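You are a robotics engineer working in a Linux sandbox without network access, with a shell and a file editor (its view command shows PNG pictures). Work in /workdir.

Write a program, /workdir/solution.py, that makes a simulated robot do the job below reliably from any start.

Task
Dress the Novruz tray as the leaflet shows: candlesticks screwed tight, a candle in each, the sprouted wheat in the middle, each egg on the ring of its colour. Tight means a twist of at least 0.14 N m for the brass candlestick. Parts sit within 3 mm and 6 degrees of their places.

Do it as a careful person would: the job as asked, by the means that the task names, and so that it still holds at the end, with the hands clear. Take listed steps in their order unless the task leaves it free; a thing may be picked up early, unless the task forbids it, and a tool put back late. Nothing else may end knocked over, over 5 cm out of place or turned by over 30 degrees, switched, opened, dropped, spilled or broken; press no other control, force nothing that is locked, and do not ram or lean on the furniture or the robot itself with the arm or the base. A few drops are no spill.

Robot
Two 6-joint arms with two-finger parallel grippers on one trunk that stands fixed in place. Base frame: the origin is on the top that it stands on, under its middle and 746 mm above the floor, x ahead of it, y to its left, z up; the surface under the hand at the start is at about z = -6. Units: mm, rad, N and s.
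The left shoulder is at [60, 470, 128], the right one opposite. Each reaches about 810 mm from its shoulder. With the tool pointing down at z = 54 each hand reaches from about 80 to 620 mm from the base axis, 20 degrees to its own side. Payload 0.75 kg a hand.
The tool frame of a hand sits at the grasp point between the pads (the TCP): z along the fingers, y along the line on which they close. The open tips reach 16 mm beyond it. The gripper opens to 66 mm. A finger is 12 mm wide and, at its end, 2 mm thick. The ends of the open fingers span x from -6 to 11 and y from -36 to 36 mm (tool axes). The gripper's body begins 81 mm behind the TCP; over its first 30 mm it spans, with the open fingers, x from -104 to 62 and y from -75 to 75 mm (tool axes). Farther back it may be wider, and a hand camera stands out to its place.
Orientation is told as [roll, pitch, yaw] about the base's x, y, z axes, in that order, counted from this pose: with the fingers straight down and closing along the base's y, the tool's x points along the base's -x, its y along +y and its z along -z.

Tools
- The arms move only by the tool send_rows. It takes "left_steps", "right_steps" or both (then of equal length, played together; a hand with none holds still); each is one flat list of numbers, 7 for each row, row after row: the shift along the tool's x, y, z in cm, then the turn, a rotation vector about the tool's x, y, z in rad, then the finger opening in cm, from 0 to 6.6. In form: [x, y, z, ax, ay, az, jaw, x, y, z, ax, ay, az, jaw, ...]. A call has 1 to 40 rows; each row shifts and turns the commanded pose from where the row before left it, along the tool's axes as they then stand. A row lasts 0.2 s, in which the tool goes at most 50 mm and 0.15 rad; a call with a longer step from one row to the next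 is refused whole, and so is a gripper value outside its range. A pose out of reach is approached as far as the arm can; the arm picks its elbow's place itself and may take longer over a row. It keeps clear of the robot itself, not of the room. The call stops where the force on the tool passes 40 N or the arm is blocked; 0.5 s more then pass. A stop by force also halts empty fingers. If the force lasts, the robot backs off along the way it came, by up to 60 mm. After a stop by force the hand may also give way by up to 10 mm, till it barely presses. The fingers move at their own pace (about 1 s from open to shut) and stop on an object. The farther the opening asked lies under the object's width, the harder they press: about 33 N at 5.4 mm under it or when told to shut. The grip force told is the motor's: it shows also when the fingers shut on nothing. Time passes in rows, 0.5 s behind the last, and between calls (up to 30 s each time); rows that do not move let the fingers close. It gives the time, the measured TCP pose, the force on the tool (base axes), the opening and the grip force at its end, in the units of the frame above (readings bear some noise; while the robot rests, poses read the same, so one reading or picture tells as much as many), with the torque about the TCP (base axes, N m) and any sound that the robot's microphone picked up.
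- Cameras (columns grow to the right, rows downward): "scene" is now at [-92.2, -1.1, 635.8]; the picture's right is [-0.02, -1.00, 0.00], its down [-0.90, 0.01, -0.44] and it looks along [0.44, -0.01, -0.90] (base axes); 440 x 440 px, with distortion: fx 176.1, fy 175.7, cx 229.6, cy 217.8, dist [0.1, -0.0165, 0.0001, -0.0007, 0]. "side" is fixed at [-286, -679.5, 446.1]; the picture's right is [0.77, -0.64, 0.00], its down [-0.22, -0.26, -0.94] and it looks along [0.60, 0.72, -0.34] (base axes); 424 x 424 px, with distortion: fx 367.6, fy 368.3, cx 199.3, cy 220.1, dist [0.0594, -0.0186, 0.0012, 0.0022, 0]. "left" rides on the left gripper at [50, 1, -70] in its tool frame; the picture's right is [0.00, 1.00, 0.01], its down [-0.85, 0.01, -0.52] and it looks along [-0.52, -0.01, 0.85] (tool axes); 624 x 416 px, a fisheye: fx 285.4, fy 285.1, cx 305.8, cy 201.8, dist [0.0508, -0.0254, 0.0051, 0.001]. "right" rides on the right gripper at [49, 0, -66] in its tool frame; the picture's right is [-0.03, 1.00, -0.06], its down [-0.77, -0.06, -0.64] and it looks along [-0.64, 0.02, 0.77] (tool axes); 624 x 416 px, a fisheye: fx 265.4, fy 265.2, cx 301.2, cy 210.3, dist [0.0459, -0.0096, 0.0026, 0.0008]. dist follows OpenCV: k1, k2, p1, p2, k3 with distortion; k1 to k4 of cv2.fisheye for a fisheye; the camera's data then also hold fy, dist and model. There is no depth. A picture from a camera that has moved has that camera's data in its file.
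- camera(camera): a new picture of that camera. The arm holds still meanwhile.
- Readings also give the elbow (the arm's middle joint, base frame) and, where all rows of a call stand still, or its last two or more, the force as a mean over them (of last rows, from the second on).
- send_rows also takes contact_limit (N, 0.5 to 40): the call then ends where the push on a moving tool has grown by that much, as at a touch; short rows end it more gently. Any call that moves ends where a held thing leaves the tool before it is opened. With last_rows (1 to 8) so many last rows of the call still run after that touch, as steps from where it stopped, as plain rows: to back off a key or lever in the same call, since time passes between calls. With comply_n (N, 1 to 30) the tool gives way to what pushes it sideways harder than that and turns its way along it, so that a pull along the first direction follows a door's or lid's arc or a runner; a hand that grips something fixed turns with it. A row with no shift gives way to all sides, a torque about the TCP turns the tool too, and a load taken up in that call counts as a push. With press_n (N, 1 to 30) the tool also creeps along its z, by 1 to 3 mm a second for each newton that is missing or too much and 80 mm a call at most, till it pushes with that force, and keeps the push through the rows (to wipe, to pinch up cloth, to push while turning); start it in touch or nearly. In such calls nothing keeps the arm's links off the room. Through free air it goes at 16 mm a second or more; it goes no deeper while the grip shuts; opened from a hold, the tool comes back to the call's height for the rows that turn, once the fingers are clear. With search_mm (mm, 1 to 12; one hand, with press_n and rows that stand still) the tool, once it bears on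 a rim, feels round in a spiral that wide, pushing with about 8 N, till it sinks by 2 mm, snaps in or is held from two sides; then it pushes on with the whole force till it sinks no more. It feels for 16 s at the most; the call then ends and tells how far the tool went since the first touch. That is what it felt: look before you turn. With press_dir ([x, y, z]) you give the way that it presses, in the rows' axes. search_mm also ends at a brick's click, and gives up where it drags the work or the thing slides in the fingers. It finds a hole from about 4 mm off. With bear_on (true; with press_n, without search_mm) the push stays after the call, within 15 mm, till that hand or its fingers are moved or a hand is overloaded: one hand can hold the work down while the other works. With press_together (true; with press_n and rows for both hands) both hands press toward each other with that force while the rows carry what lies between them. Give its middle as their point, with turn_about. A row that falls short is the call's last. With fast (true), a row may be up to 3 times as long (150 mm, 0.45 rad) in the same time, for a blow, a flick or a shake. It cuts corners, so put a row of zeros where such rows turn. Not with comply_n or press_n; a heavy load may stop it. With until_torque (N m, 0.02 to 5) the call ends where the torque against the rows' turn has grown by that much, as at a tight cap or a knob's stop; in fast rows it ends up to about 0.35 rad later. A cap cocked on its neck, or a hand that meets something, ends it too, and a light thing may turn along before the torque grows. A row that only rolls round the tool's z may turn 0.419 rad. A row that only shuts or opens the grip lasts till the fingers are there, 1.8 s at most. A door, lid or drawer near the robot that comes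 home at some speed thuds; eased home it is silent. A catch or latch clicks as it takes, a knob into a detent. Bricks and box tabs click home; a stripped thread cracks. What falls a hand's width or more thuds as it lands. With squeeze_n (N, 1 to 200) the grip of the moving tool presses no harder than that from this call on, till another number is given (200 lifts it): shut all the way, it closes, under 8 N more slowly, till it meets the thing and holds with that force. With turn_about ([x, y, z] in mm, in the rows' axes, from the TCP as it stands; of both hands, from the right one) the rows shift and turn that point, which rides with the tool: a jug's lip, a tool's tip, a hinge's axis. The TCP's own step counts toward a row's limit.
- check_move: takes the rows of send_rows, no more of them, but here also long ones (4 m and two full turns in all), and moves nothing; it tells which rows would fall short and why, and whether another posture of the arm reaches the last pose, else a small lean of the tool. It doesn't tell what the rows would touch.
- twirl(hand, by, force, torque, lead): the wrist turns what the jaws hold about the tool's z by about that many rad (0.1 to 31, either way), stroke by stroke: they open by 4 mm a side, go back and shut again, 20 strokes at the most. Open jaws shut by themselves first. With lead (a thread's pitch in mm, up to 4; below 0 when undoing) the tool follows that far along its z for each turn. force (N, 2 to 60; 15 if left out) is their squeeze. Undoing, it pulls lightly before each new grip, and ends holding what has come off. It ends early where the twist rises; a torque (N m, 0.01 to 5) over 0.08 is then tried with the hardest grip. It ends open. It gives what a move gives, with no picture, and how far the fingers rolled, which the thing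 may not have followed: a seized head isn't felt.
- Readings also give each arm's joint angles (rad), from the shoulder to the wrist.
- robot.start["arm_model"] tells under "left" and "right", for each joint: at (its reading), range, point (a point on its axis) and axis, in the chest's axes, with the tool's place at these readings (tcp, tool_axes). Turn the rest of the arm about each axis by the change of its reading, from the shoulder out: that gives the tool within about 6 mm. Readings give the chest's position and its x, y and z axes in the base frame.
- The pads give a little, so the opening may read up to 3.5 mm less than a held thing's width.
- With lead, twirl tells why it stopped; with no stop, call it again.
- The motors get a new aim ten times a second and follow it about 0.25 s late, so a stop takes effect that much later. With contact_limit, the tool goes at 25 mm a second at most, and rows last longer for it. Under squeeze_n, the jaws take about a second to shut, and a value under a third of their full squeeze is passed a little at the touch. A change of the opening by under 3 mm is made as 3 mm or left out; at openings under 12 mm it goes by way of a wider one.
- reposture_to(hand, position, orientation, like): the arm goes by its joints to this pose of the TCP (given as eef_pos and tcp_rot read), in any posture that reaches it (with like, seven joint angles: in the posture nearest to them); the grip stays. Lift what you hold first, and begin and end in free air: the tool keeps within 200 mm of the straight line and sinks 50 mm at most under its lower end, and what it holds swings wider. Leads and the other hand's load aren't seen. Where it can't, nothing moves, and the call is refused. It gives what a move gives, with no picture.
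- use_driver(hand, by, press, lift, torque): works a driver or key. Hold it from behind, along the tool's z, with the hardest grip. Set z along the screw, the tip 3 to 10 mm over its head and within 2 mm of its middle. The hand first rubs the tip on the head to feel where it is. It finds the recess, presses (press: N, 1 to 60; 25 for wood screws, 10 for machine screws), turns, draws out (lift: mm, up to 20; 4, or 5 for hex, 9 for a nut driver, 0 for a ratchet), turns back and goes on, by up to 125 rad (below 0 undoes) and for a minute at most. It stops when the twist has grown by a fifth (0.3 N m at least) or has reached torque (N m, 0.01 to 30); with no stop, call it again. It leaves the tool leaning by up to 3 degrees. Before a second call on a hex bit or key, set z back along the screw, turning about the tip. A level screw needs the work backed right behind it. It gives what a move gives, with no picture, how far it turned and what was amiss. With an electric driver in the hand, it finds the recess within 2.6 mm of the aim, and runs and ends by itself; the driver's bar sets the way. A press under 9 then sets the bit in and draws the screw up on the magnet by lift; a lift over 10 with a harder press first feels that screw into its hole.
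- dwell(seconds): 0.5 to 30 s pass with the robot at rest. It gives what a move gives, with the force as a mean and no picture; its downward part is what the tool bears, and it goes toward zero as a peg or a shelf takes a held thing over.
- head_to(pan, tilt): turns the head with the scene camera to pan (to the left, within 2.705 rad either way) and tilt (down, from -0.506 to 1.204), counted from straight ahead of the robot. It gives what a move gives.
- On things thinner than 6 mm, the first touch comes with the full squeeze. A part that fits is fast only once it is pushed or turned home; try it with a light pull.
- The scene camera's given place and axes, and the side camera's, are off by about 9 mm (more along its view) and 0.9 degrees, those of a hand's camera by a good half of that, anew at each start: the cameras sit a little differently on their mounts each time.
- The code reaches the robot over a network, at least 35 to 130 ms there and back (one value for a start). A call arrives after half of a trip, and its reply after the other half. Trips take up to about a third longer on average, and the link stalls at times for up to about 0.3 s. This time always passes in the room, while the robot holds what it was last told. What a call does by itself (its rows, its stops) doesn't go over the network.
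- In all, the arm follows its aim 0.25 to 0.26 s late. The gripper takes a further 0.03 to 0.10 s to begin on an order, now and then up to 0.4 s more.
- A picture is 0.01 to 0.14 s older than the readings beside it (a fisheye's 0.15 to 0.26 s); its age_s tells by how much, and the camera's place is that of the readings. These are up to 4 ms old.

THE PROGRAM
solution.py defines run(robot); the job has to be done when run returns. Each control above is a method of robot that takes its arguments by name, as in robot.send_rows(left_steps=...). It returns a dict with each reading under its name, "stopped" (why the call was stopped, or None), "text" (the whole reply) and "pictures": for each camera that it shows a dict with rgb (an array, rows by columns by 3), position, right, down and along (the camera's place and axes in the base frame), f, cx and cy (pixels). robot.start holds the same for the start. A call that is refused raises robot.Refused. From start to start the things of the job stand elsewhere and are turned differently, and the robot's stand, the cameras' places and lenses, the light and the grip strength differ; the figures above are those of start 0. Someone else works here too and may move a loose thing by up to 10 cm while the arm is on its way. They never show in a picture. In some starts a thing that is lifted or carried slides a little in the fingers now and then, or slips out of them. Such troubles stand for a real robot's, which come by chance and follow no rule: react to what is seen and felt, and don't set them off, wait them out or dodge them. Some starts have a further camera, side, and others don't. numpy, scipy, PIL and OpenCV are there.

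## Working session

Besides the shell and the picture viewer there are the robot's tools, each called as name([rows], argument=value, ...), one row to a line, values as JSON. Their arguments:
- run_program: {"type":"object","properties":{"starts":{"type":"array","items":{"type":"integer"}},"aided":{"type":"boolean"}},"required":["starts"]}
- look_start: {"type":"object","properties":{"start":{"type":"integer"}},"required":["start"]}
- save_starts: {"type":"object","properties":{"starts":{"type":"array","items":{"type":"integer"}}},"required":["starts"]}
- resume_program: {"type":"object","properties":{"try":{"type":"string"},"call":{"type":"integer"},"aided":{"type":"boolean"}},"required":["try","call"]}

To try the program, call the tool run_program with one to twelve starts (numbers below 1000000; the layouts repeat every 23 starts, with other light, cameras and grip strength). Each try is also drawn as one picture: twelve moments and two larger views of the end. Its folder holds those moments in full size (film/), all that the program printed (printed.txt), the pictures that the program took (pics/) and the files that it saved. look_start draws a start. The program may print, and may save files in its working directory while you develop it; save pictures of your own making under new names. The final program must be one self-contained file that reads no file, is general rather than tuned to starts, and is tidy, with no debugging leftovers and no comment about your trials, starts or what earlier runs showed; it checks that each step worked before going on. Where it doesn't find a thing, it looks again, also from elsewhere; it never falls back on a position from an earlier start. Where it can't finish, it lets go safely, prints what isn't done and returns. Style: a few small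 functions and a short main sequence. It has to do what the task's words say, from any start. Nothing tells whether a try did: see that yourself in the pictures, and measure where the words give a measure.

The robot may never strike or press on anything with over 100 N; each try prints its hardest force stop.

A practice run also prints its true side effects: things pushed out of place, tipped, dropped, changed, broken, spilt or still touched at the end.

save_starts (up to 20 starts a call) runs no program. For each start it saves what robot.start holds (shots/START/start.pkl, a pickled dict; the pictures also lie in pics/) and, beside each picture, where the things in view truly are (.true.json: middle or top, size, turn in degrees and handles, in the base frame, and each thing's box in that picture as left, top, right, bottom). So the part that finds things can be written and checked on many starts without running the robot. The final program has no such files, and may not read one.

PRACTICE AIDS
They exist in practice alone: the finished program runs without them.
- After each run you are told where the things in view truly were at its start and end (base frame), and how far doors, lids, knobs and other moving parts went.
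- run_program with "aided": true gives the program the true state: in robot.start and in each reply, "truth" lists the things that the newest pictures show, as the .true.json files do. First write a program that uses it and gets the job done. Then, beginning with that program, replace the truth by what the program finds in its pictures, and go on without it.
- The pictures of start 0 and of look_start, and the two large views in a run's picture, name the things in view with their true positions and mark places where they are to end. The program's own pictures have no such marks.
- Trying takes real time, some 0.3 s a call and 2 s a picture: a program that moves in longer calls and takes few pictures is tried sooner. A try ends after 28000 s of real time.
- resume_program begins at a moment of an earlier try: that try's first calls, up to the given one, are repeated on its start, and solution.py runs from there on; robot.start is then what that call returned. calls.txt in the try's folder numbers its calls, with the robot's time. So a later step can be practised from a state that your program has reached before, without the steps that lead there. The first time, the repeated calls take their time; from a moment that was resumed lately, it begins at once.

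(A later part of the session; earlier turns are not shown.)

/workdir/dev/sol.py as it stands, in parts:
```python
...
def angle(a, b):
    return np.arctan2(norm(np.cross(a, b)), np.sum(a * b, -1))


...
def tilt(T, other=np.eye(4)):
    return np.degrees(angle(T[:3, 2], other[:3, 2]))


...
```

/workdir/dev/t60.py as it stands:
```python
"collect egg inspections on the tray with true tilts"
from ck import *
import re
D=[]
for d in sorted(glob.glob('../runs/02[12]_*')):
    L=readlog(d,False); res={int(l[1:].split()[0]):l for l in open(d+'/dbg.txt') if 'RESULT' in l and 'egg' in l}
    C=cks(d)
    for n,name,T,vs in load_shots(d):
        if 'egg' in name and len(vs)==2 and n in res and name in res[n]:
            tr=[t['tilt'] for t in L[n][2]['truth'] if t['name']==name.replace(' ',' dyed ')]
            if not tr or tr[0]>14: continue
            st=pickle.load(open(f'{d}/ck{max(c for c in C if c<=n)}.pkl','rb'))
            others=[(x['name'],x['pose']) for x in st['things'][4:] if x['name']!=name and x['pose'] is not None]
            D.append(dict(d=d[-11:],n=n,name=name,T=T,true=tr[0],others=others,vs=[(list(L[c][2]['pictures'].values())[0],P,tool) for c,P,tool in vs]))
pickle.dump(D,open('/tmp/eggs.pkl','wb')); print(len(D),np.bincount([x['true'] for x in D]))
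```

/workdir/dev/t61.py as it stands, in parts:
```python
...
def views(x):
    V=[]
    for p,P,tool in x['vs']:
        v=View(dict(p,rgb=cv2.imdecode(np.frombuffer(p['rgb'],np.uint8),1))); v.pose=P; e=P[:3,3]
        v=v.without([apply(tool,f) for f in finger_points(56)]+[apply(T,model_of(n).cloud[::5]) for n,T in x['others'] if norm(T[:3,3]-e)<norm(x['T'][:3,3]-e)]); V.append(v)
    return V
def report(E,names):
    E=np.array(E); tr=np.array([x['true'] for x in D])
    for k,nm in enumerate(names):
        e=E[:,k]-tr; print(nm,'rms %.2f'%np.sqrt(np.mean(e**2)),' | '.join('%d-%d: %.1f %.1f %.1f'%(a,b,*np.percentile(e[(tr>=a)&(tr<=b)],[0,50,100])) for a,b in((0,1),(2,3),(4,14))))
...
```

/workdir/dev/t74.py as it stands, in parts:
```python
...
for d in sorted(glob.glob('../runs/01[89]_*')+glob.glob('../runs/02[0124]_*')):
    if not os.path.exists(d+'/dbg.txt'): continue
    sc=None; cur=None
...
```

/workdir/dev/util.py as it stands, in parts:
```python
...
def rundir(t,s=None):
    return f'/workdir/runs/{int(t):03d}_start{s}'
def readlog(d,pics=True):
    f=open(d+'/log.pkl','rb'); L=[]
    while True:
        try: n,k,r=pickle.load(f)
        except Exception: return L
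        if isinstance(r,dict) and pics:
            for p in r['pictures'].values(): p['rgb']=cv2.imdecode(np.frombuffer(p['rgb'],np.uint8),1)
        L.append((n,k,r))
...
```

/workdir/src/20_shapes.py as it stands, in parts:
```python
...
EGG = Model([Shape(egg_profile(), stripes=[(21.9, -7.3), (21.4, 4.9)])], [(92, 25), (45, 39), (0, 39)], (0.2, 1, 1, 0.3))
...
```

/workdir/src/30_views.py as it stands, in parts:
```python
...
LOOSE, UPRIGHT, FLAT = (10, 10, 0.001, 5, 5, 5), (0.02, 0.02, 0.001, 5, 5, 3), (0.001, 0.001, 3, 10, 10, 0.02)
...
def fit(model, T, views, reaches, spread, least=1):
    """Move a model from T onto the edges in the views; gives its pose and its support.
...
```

```bash
cd /workdir/dev; python3 t44.py 21 22 24; ls ../runs/024_start70 | grep -v ck; python3 - <<'EOF'
from util import *
L=readlog(rundir(24,70),False)
print(L[382][2]['text']); print([t for t in L[382][2]['truth'] if 'stick' in t['name']])
EOF
```

```text
021_start12 size 288 grip 31 start 214: F951(slip -1) S957(slip 3)
021_start12 size 288 grip 31 start 178: F920(slip 2) S931(slip 8)
021_start13 size 284 grip 33 start 116: F1244(slip 4) S1246(slip 3)
021_start13 size 284 grip 33 start 162: F1234(slip -1) S1246(slip 18)
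021_start14 size 269 grip 24 start 113: F1300(slip 3) S!1314(slip 20) F1314(slip 2) S!1314(slip 34) F1314(slip 2) S1314(slip 26)
021_start14 size 269 grip 25 start 288: F1308(slip 12) S1314(slip 15)
021_start16 size 290 grip 31 start 28: F911(slip 1) S911(slip 1)
021_start16 size 290 grip 31 start 265: F884(slip 1) S897(slip 1)
021_start17 size 250 grip 31 start 170: F1254(slip 3) S1271(slip 3)
021_start17 size 250 grip 31 start 265: F1267(slip -1) S1272(slip 7)
021_start18 size 286 grip 25 start 241: F1004(slip 1) S1004(slip 19)
021_start18 size 286 grip 25 start 266: F998(slip 10) S1005(slip 1)
021_start21 size 280 grip 28 start 346: F1183(slip 7) S1188(slip 1)
021_start21 size 280 grip 28 start 50: F1169(slip -0) S1173(slip 4)
022_start46 size 283 grip 28 start 331: F1286(slip -2) S1286(slip 1)
022_start46 size 283 grip 28 start 81: F1269(slip -3) S1282(slip 3)
022_start50 size 255 grip 28 start 175: F880(slip 2) F890(slip 9) S896(slip 22)
022_start50 size 255 grip 28 start 43: F882(slip 0) S896(slip 14)
022_start52 size 291 grip 34 start 218: F1156(slip -2) S1165(slip 2)
022_start52 size 291 grip 34 start 109: F1170(slip 2) S1180(slip 0)
022_start54 size 271 grip 21 start 215: F872(slip 1) S883(slip 4)
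022_start54 size 271 grip 21 start 14: F879(slip 10) S!890(slip 23) F890(slip 21) S890(slip 1)
022_start55 size 284 grip 34 start 123: F914(slip 12) S914(slip 16)
022_start55 size 284 grip 33 start 129: F907(slip 6) S913(slip 6)
022_start65 size 256 grip 33 start 326: F1072(slip 2) S1072(slip 6)
022_start65 size 256 grip 33 start 262: F1074(slip 16) S1074(slip 5)
022_start66 size 277 grip 30 start 97: F1191(slip -6) S1204(slip 14)
022_start66 size 277 grip 30 start 208: F920(slip 5) S939(slip 12)
022_start68 size 264 grip 33 start 40: F1115(slip -1) S1119(slip 3)
022_start68 size 264 grip 33 start 333: F1125(slip 13) S1125(slip 3)
024_start70 size 258 grip 23 start 322: F890(slip 5) S899(slip 23)
024_start70 size 258 grip 23 start 27: F909(slip 9) S!920(slip 22) F920(slip 3) S!920(slip 34) F920(slip 22) S!920(slip 34) F920(slip 3) S!920(slip 34) F920(slip 3) S!920(slip 34) F919(slip 73) F920(slip 59) S!920(slip 33) F920(slip 2) S920(slip 1)
024_start71 size 262 grip 25 start 197: F1014(slip 4) S1030(slip 9)
024_start71 size 262 grip 24 start 40: F1017(slip 4) S1029(slip 11)
024_start72 size 287 grip 21 start 191: F1113(slip 0) S1123(slip 21)
024_start72 size 287 grip 21 start 119: F1136(slip 90) F1137(slip 16) S1137(slip 20)
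024_start74 size 290 grip 33 start 205: F1028(slip 4) S1042(slip 2)
024_start74 size 290 grip 33 start 339: F1032(slip 1) S1043(slip 2)
024_start76 size 255 grip 22 start 125: F1160(slip 11) S1165(slip 10)
024_start78 size 284 grip 33 start 120: F912(slip -1) S915(slip 13)
024_start78 size 284 grip 33 start 127: F898(slip 10) S913(slip 1)
024_start80 size 278 grip 33 start 27: F936(slip 5) S946(slip 20)
024_start80 size 278 grip 33 start 63: F960(slip 2) S961(slip 0)
024_start84 size 257 grip 31 start 3: F1108(slip -2) S!1119(slip 22) F1119(slip 6) S1119(slip 7)
024_start84 size 257 grip 31 start 275: F1087(slip -2) S1102(slip 7)calls.txt
dbg.txt
film
film.png
lead.txt
log.pkl
pics
printed.txt
shots.pkl
solution.py
time: 746.0
left_eef_pos: [301.3, 482.0, 239.7]
left_tcp_rot: [0.052, -0.016, 0.033]
left_force: [1.2, -0.4, 1.8]
left_wrist_torque: [0.0, 0.13, 0.03]
left_finger_gap: 40.3
left_gripper_force: 0.0
left_joint angles: [-0.005, -0.398, 0.0, 1.93, -0.052, 1.595, 0.024]
left_elbow: [-0.9, 469.9, 428.0]
right_eef_pos: [256.6, -24.4, 62.0]
right_tcp_rot: [0.061, 0.021, -2.414]
right_force: [0.7, 2.9, 0.4]
right_wrist_torque: [-0.07, -0.06, -0.03]
right_finger_gap: 26.6
right_gripper_force: 23.4
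right_joint angles: [1.182, 0.532, 0.0, 1.36, -0.068, 1.258, -2.667]
right_elbow: [137.1, -281.0, 356.1]
right joints allow a turn about the tool's z of: [5.585, -0.349]
chest position: [-0.1, 0.2, 128.1]
chest axes: [[1.0, 0.0, 0.0], [0.0, 1.0, 0.0], [0.0, 0.0, 1.0]]
head pan, tilt: [0.082, 1.068]
stopped in row 4 (right hand): the torque grew by the amount asked; the commanded pose is now the measured one
[{'name': 'brass candlestick', 'centre': [278.0, 155.0, 35.0], 'size': [40.0, 40.0, 53.0], 'yaw': 46.0, 'tilt': 0, 'foot_top_z': [9.0, 62.0]}, {'name': 'brass candlestick', 'centre': [255.0, -27.0, 35.0], 'size': [40.0, 40.0, 53.0], 'yaw': 90.0, 'tilt': 0, 'foot_top_z': [9.0, 62.0]}]
```

```bash
cd /workdir/dev; cat t61.py; sed -i 's#runs/02\[12\]_#runs/02[124]_#' t60.py; python3 t60.py
```

```text
from ck import *
D=pickle.load(open('/tmp/eggs.pkl','rb'))
def views(x):
    V=[]
    for p,P,tool in x['vs']:
        v=View(dict(p,rgb=cv2.imdecode(np.frombuffer(p['rgb'],np.uint8),1))); v.pose=P; e=P[:3,3]
        v=v.without([apply(tool,f) for f in finger_points(56)]+[apply(T,model_of(n).cloud[::5]) for n,T in x['others'] if norm(T[:3,3]-e)<norm(x['T'][:3,3]-e)]); V.append(v)
    return V
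def report(E,names):
    E=np.array(E); tr=np.array([x['true'] for x in D])
    for k,nm in enumerate(names):
        e=E[:,k]-tr; print(nm,'rms %.2f'%np.sqrt(np.mean(e**2)),' | '.join('%d-%d: %.1f %.1f %.1f'%(a,b,*np.percentile(e[(tr>=a)&(tr<=b)],[0,50,100])) for a,b in((0,1),(2,3),(4,14))))
if __name__=='__main__':
    E=[];Zs=[]
    for x in D:
        V=views(x); T=x['T']; T1,s=fit(EGG,T,V,(4,3,2,2),LOOSE); E.append([tilt(T),tilt(T1)]); Zs.append([angle(v.pose[:3,3]-T[:3,3],Z) for v in V]+[angle(*[v.pose[:3,3]-T[:3,3] for v in V]),s])
    report(E,['asis','loose']); print(np.percentile(Zs,[0,10,50,90,100],axis=0).round(2))
182 [77 54 16 15  6  9  1  1  0  2  0  1]
```

```bash
cd /workdir/dev; cat > t78.py <<'EOF'
from t61 import *
def tl(a): return np.degrees(angle(a,Z))
class Cut:
    def __init__(s,lo,hi,w): s.lo,s.hi,s.weights=lo,hi,w
    def edges(s,eye):
        p,t,st=EGG.edges(eye); k=st|(p[:,2]<s.lo)|(p[:,2]>s.hi); return p[k],t[k],st[k]
Ms={'asis':EGG,'cut':Cut(-9,6.5,EGG.weights),'cut2':Cut(-11,9,EGG.weights),'cutw':Cut(-9,6.5,(0.2,1,1,0)),'w':Cut(0,0,(0.1,1,1,0)),'wL':Cut(0,0,(0.6,1,1,0.3))}
E=[]
for x in D:
    V=views(x); T=x['T']; e=[]
    for M in Ms.values():
        S=[fit(M,T,[v],(5,4,3,2,2),LOOSE)[0][:3,2] for v in V]; e+=[tl(sum(S)),max(map(tl,S))]
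    E.append(e+[tilt(T),max(tilt(T),e[0])])
report(E,[k+s for k in Ms for s in('',' max')]+['joint','jmax'])
for x,e in zip(D,E):
    if x['true']>=4: print(x['d'],x['n'],x['name'],x['true'],np.round(e,1))
E=np.array(E); tr=np.array([x['true'] for x in D])
for k in range(E.shape[1]):
    th=E[tr>=5,k].min(); print(k,'min est at true>=5: %.1f'%th,'false alarms',(E[tr<=3,k]>=th).sum(),[(E[tr<=3,k]>=t).sum() for t in(2.8,3.2,3.6)])
EOF
python3 t78.py
```

```text
asis rms 1.01 0-1: -0.7 0.8 4.4 | 2-3: -1.1 0.3 2.1 | 4-14: -2.9 -0.3 2.5
asis max rms 1.60 0-1: -0.3 1.2 5.4 | 2-3: -0.8 0.5 3.4 | 4-14: -2.2 0.2 3.0
cut rms 0.74 0-1: -0.7 0.6 2.6 | 2-3: -0.9 0.3 1.3 | 4-14: -2.3 -0.1 0.7
cut max rms 1.15 0-1: -0.4 1.0 4.5 | 2-3: -0.6 0.6 2.1 | 4-14: -1.2 0.4 1.8
cut2 rms 0.67 0-1: -0.6 0.5 2.0 | 2-3: -0.9 0.3 1.1 | 4-14: -2.0 -0.1 0.7
cut2 max rms 1.02 0-1: -0.4 0.9 3.9 | 2-3: -0.5 0.7 1.7 | 4-14: -1.3 0.2 1.7
cutw rms 0.81 0-1: -0.8 0.5 3.2 | 2-3: -2.9 0.1 1.2 | 4-14: -1.3 -0.1 1.7
cutw max rms 1.30 0-1: -0.7 0.9 5.8 | 2-3: -0.6 0.6 2.8 | 4-14: -1.1 0.1 1.8
w rms 1.05 0-1: -0.9 0.7 4.3 | 2-3: -2.6 0.1 1.3 | 4-14: -1.3 -0.4 2.9
w max rms 1.67 0-1: -0.5 1.1 6.2 | 2-3: -0.5 0.5 3.5 | 4-14: -1.1 0.2 3.1
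wL rms 0.97 0-1: -1.0 0.7 3.6 | 2-3: -1.0 0.2 2.4 | 4-14: -2.4 -0.4 1.3
wL max rms 1.58 0-1: -0.5 1.1 5.2 | 2-3: -0.5 0.6 3.3 | 4-14: -2.2 0.1 2.9
joint rms 1.25 0-1: -0.8 0.8 6.7 | 2-3: -1.8 -0.1 2.8 | 4-14: -4.4 -0.9 2.5
jmax rms 1.27 0-1: -0.6 0.9 6.7 | 2-3: -1.1 0.3 2.8 | 4-14: -2.9 -0.3 2.5
021_start17 616 red egg 4 [2.6 4.4 2.9 4.4 3.3 4.3 3.5 4.4 2.7 4.5 2.7 4.2 2.4 2.6]
021_start17 711 red egg 4 [4.4 4.7 4.5 4.6 4.4 4.5 4.5 4.6 4.5 4.7 4.4 4.5 4.2 4.4]
021_start18 624 blue egg 4 [4.3 4.5 4.4 4.6 4.3 4.5 3.8 4.  3.9 4.  4.1 4.3 4.3 4.3]
021_start21 420 green egg 4 [4.  4.4 4.4 4.6 4.1 4.1 4.  4.3 4.1 4.2 4.2 4.6 3.1 4. ]
021_start21 618 green egg 5 [3.8 4.2 3.8 4.1 3.5 3.7 3.7 3.9 3.9 4.2 4.3 4.6 4.1 4.1]
022_start46 418 green egg 4 [3.9 4.8 3.9 4.6 4.  4.8 3.5 3.7 3.4 3.7 3.8 4.6 2.6 3.9]
022_start46 665 green egg 5 [4.5 4.7 4.8 5.1 4.9 5.1 4.8 5.  4.3 4.8 4.6 4.7 4.1 4.5]
022_start50 697 blue egg 5 [4.9 5.3 5.1 5.5 4.9 5.2 5.5 5.6 5.1 5.2 4.8 5.1 5.1 5.1]
022_start54 350 yellow egg 5 [4.5 4.7 4.5 4.9 4.2 4.5 3.9 4.2 3.8 3.9 4.4 5.1 2.7 4.5]
022_start54 564 yellow egg 6 [5.  5.5 5.2 5.7 5.2 5.6 5.2 5.9 4.8 5.5 5.1 5.5 4.2 5. ]
022_start65 713 green egg 4 [4.3 4.9 4.1 5.1 4.1 5.2 3.9 4.9 4.3 4.9 4.1 4.7 3.7 4.3]
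022_start66 540 green egg 9 [8.9 9.  9.1 9.2 9.1 9.4 9.1 9.2 8.8 8.9 8.5 9.4 8.6 8.9]
022_start66 674 blue egg 11 [10.9 12.  11.  12.1 11.  12.  11.1 11.7 11.  11.7 11.2 11.9 11.7 11.7]
022_start68 469 yellow egg 9 [8.  8.6 8.7 8.7 8.8 8.8 9.4 9.6 8.7 9.3 8.  8.5 4.6 8. ]
022_start68 785 yellow egg 7 [ 9.5  9.9  7.7  8.8  7.7  8.7  8.7  8.8  9.9 10.1  8.   9.   9.5  9.5]
024_start74 460 yellow egg 5 [4.5 4.9 4.8 4.8 4.8 4.8 5.  5.  4.6 5.1 4.5 4.8 3.7 4.5]
024_start78 481 red egg 5 [6.6 8.  5.4 5.5 5.2 5.3 6.1 6.4 6.9 8.1 6.3 7.9 6.1 6.6]
024_start84 468 green egg 5 [4.5 4.7 4.5 4.7 4.6 4.8 4.5 4.6 4.5 4.5 4.7 4.9 3.9 4.5]
024_start84 717 red egg 5 [2.1 2.8 2.7 3.8 3.  4.4 4.8 5.  4.2 4.7 2.6 2.8 1.9 2.1]
024_start84 819 red egg 5 [2.9 4.8 3.9 5.3 4.1 5.4 4.3 4.9 4.1 6.2 2.7 3.9 2.3 2.9]
0 min est at true>=5: 2.1 false alarms 40 [np.int64(16), np.int64(12), np.int64(4)]
1 min est at true>=5: 2.8 false alarms 38 [np.int64(39), np.int64(29), np.int64(17)]
2 min est at true>=5: 2.7 false alarms 19 [np.int64(16), np.int64(13), np.int64(3)]
3 min est at true>=5: 3.8 false alarms 6 [np.int64(29), np.int64(21), np.int64(10)]
4 min est at true>=5: 3.0 false alarms 14 [np.int64(15), np.int64(12), np.int64(4)]
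5 min est at true>=5: 3.7 false alarms 10 [np.int64(26), np.int64(17), np.int64(10)]
6 min est at true>=5: 3.7 false alarms 3 [np.int64(18), np.int64(7), np.int64(3)]
7 min est at true>=5: 3.9 false alarms 9 [np.int64(28), np.int64(23), np.int64(14)]
8 min est at true>=5: 3.8 false alarms 4 [np.int64(18), np.int64(6), np.int64(5)]
9 min est at true>=5: 3.9 false alarms 13 [np.int64(42), np.int64(27), np.int64(18)]
10 min est at true>=5: 2.6 false alarms 21 [np.int64(18), np.int64(12), np.int64(5)]
11 min est at true>=5: 2.8 false alarms 41 [np.int64(42), np.int64(33), np.int64(20)]
12 min est at true>=5: 1.9 false alarms 42 [np.int64(13), np.int64(6), np.int64(3)]
13 min est at true>=5: 2.1 false alarms 46 [np.int64(18), np.int64(13), np.int64(7)]
```

```bash
cd /workdir/dev; sed -i "s/^Ms=.*/Ms={'c0':Cut(-11,9,(0.2,1,1,0)),'c1':Cut(-11,9,(0.2,1,1,0.1)),'c2':Cut(-11,9,(0.2,1,1,0.2)),'c3':Cut(-11,9,(0.35,1,1,0.1)),'c4':Cut(-13,11,(0.2,1,1,0.15))}/" t78.py; python3 t78.py | grep -v "^02[12]"
```

```text
c0 rms 0.74 0-1: -0.8 0.5 3.1 | 2-3: -0.7 0.2 2.0 | 4-14: -1.3 -0.2 1.4
c0 max rms 1.23 0-1: -0.7 0.9 5.9 | 2-3: -0.4 0.6 2.4 | 4-14: -1.2 0.1 1.9
c1 rms 0.71 0-1: -0.9 0.5 3.0 | 2-3: -0.6 0.4 1.7 | 4-14: -1.4 -0.1 1.3
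c1 max rms 1.12 0-1: -0.7 0.9 5.4 | 2-3: -0.4 0.7 2.1 | 4-14: -1.3 0.2 1.7
c2 rms 0.67 0-1: -0.9 0.6 2.5 | 2-3: -0.8 0.4 1.1 | 4-14: -1.4 -0.1 1.1
c2 max rms 1.04 0-1: -0.6 0.8 4.7 | 2-3: -0.5 0.7 1.7 | 4-14: -1.4 0.3 2.0
c3 rms 0.65 0-1: -0.9 0.5 3.0 | 2-3: -0.6 0.3 1.2 | 4-14: -1.2 -0.2 1.1
c3 max rms 1.03 0-1: -0.6 0.8 5.7 | 2-3: -0.6 0.6 1.8 | 4-14: -1.1 0.2 1.7
c4 rms 0.75 0-1: -0.8 0.6 3.1 | 2-3: -0.9 0.4 1.5 | 4-14: -1.6 -0.0 1.0
c4 max rms 1.15 0-1: -0.7 0.9 5.3 | 2-3: -0.5 0.7 2.0 | 4-14: -1.6 0.3 1.5
joint rms 1.25 0-1: -0.8 0.8 6.7 | 2-3: -1.8 -0.1 2.8 | 4-14: -4.4 -0.9 2.5
jmax rms 1.18 0-1: -0.7 0.8 6.7 | 2-3: -0.6 0.2 2.8 | 4-14: -1.3 -0.1 2.5
024_start74 460 yellow egg 5 [4.9 4.9 4.9 5.  4.9 5.  4.8 4.9 5.  5.3 3.7 4.9]
024_start78 481 red egg 5 [6.1 6.6 6.1 6.5 5.5 5.5 5.5 5.7 6.  6.5 6.1 6.1]
024_start84 468 green egg 5 [4.6 4.7 4.6 4.6 4.5 4.6 4.7 4.7 4.6 4.7 3.9 4.6]
024_start84 717 red egg 5 [4.7 4.8 4.8 5.  4.7 4.8 4.6 4.7 4.6 4.7 1.9 4.7]
024_start84 819 red egg 5 [4.4 5.  4.4 5.  4.4 5.3 4.3 4.9 4.5 4.9 2.3 4.4]
0 min est at true>=5: 3.7 false alarms 3 [np.int64(19), np.int64(6), np.int64(4)]
1 min est at true>=5: 3.8 false alarms 8 [np.int64(28), np.int64(22), np.int64(11)]
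2 min est at true>=5: 3.6 false alarms 4 [np.int64(17), np.int64(8), np.int64(4)]
3 min est at true>=5: 3.7 false alarms 10 [np.int64(26), np.int64(19), np.int64(11)]
4 min est at true>=5: 3.6 false alarms 5 [np.int64(15), np.int64(12), np.int64(5)]
5 min est at true>=5: 3.6 false alarms 11 [np.int64(24), np.int64(19), np.int64(11)]
6 min est at true>=5: 3.8 false alarms 4 [np.int64(17), np.int64(9), np.int64(5)]
7 min est at true>=5: 3.9 false alarms 8 [np.int64(23), np.int64(17), np.int64(11)]
8 min est at true>=5: 3.4 false alarms 7 [np.int64(17), np.int64(10), np.int64(6)]
9 min est at true>=5: 3.4 false alarms 13 [np.int64(24), np.int64(18), np.int64(11)]
10 min est at true>=5: 1.9 false alarms 42 [np.int64(13), np.int64(6), np.int64(3)]
11 min est at true>=5: 3.7 false alarms 5 [np.int64(22), np.int64(9), np.int64(6)]
```

```bash
cd /workdir/dev; cat moved.py; grep -h calibrated ../runs/02[124]_*/dbg.txt | cut -c1-150 | tail -12; grep -H SETBACK ../runs/02[124]_*/dbg.txt | sed 's#../runs/##; s#/dbg.txt##' | cut -c1-130
```

```text
"usage: moved.py RUN [starts] -> when fixtures and bystanders moved"
import sys,glob; from util import *
for d in sorted(glob.glob(f'/workdir/runs/{int(sys.argv[1]):03d}_start*'),key=lambda d:int(d.split('start')[-1])):
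    s=d.split('start')[-1]
    if sys.argv[2:] and s not in sys.argv[2:]: continue
    last={}; o=[]; f=open(d+'/log.pkl','rb'); i=-1
    while True:
        try: n,k,r=pickle.load(f); i+=1
        except Exception: break
        if not isinstance(r,dict): continue
        for t in r.get('truth',[]):
            if 'size' not in t or not os.environ.get('ALL') and any(w in t['name'].split() for w in ('egg','candle','candlestick','wheat')) and not any(w in t['name'] for w in('stand','board','rack')): continue
            c=np.array(t['centre']); y=t.get('yaw') or 0; p=last.setdefault(t['name'],[c,y,i]); dy=(y-p[1]+180)%360-180
            if np.linalg.norm(c-p[0])>2.3 or abs(dy)>1.5: o.append(f"{t['name'][:14]}@{p[2]}-{i}:{(c-p[0]).round().astype(int).tolist()},{dy:.0f}°"); p[:2]=c,y
            p[2]=i
    print(s,*o)
[41 52s] calibrated [316.7  19.2  -1.4] 283.67 [0.5 0.3 0.3 0.4 0.2 0.3 0.5 0.5 0.3 0.3 0.4 0.3 0.3 0.4]
[33 52s] calibrated [326.6  72.2  -5.8] 255.95 [0.5 0.3 0.3 0.4 0.3 0.3 0.5 0.6 0.3 0.4 0.4 0.4 0.4 0.5]
[35 54s] calibrated [342.1 -37.6  -6.3] 276.34 [0.3 0.2 0.2 0.2 0.2 0.2 0.3 0.3 0.2 0.2 0.2 0.2 0.2 0.3]
[33 54s] calibrated [232.6  -9.3  -8.7] 264.52 [0.5 0.3 0.3 0.4 0.3 0.3 0.5 0.6 0.4 0.4 0.4 0.3 0.3 0.5]
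[34 51s] calibrated [272.7  71.   -2.6] 258.43 [0.6 0.3 0.3 0.7 0.3 0.3 0.6 0.4 0.3 0.3 0.3 0.2 0.2 0.4]
[38 52s] calibrated [295.4 -30.4  -4.6] 262.11 [0.4 0.3 0.3 0.3 0.2 0.3 0.4 0.5 0.7 0.3 0.4 0.3 0.4 0.5]
[33 52s] calibrated [241.6  32.   -2.4] 286.74 [0.5 0.3 0.3 0.4 0.2 0.3 0.5 0.3 0.2 0.2 0.3 0.3 0.2 0.3]
[33 52s] calibrated [236.4  15.6 -10.7] 288.72 [0.4 0.3 0.2 0.3 0.3 0.3 0.4 0.3 0.2 0.2 0.3 0.2 0.2 0.3]
[34 51s] calibrated [292.4  89.8  -3.9] 254.82 [0.4 0.3 0.4 0.4 0.3 0.5 0.3 0.3 0.2 0.2 0.2 0.2 0.3]
[37 52s] calibrated [317.   19.   -1.4] 284.43 [0.5 0.4 0.3 0.4 0.3 0.3 0.5 0.5 0.4 0.3 0.4 0.3 0.3 0.5]
[33 53s] calibrated [302.9  12.7  -8.5] 278.19 [0.4 0.3 0.2 0.3 0.2 0.2 0.4 0.4 0.3 0.2 0.3 0.2 0.2 0.4]
[38 52s] calibrated [264.1   0.1  -1.5] 256.31 [0.4 0.3 0.3 0.3 0.2 0.2 0.4 0.4 0.2 0.2 0.3 0.2 0.2 0.4]
021_start12:[313 607s] SETBACK sprouted wheat stopped in row 8 (right hand): the held thing left the tool; the commanded pose is n
021_start12:[334 642s] SETBACK sprouted wheat it has been moved
021_start12:[345 662s] SETBACK sprouted wheat it has been moved
021_start12:[357 683s] SETBACK sprouted wheat it has been moved
021_start14:[402 796s] SETBACK sprouted wheat it does not go into its seat
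021_start16:[201 369s] SETBACK candlestick stopped in row 5 (right hand): the held thing left the tool; the commanded pose is now 
021_start17:[82 155s] SETBACK candlestick stopped in row 5 (right hand): the held thing left the tool; the commanded pose is now t
021_start17:[161 326s] SETBACK candlestick it is not held as meant
021_start20:[135 245s] SETBACK candlestick there is no room to turn it
021_start20:[142 257s] SETBACK candlestick there is no room to turn it
021_start20:[149 268s] SETBACK candlestick there is no room to turn it
021_start20:[156 280s] SETBACK candlestick there is no room to turn it
021_start20:[163 290s] SETBACK candlestick there is no room to turn it
021_start20:[170 302s] SETBACK candlestick there is no room to turn it
021_start20:[176 313s] SETBACK candlestick there is no room to turn it
021_start20:[184 324s] SETBACK candlestick there is no room to turn it
022_start50:[217 442s] SETBACK candlestick stopped in row 5 (right hand): the held thing left the tool; the commanded pose is now 
022_start50:[416 821s] SETBACK blue egg it has been moved
022_start50:[424 837s] SETBACK blue egg it has been moved
022_start52:[87 159s] SETBACK candlestick stopped in row 8 (right hand): the held thing left the tool; the commanded pose is now t
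022_start55:[323 595s] SETBACK sprouted wheat it does not show between the fingers
022_start66:[152 271s] SETBACK candlestick it has come off its stud
022_start66:[325 638s] SETBACK candlestick stopped in row 8 (right hand): the held thing left the tool; the commanded pose is now 
024_start70:[328 666s] SETBACK candlestick stopped in row 10 (right hand): the held thing left the tool; the commanded pose is now
024_start72:[299 634s] SETBACK candlestick stopped in row 40 (left hand): the held thing left the tool; the commanded pose is now 
024_start74:[639 1272s] SETBACK green egg it is nowhere to be seen
024_start74:[745 1526s] SETBACK green egg it is nowhere to be seen
024_start74:[846 1774s] SETBACK green egg it is nowhere to be seen
024_start74:[956 2032s] SETBACK green egg it is nowhere to be seen
024_start74:[1052 2259s] SETBACK green egg it is nowhere to be seen
024_start74:[1160 2513s] SETBACK green egg it is nowhere to be seen
024_start74:[1252 2735s] SETBACK green egg it is nowhere to be seen
024_start76:[423 873s] SETBACK candlestick it is nowhere to be seen
024_start76:[448 928s] SETBACK candlestick it is not held as meant
024_start76:[464 970s] SETBACK candlestick it has been moved
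024_start76:[502 1074s] SETBACK candlestick it has been moved
024_start76:[512 1100s] SETBACK candlestick it has been moved
024_start76:[545 1176s] SETBACK candlestick it has been moved
024_start76:[555 1202s] SETBACK candlestick it has been moved
024_start76:[608 1324s] SETBACK candlestick it has been moved
024_start84:[724 1238s] SETBACK candle it has been moved
```

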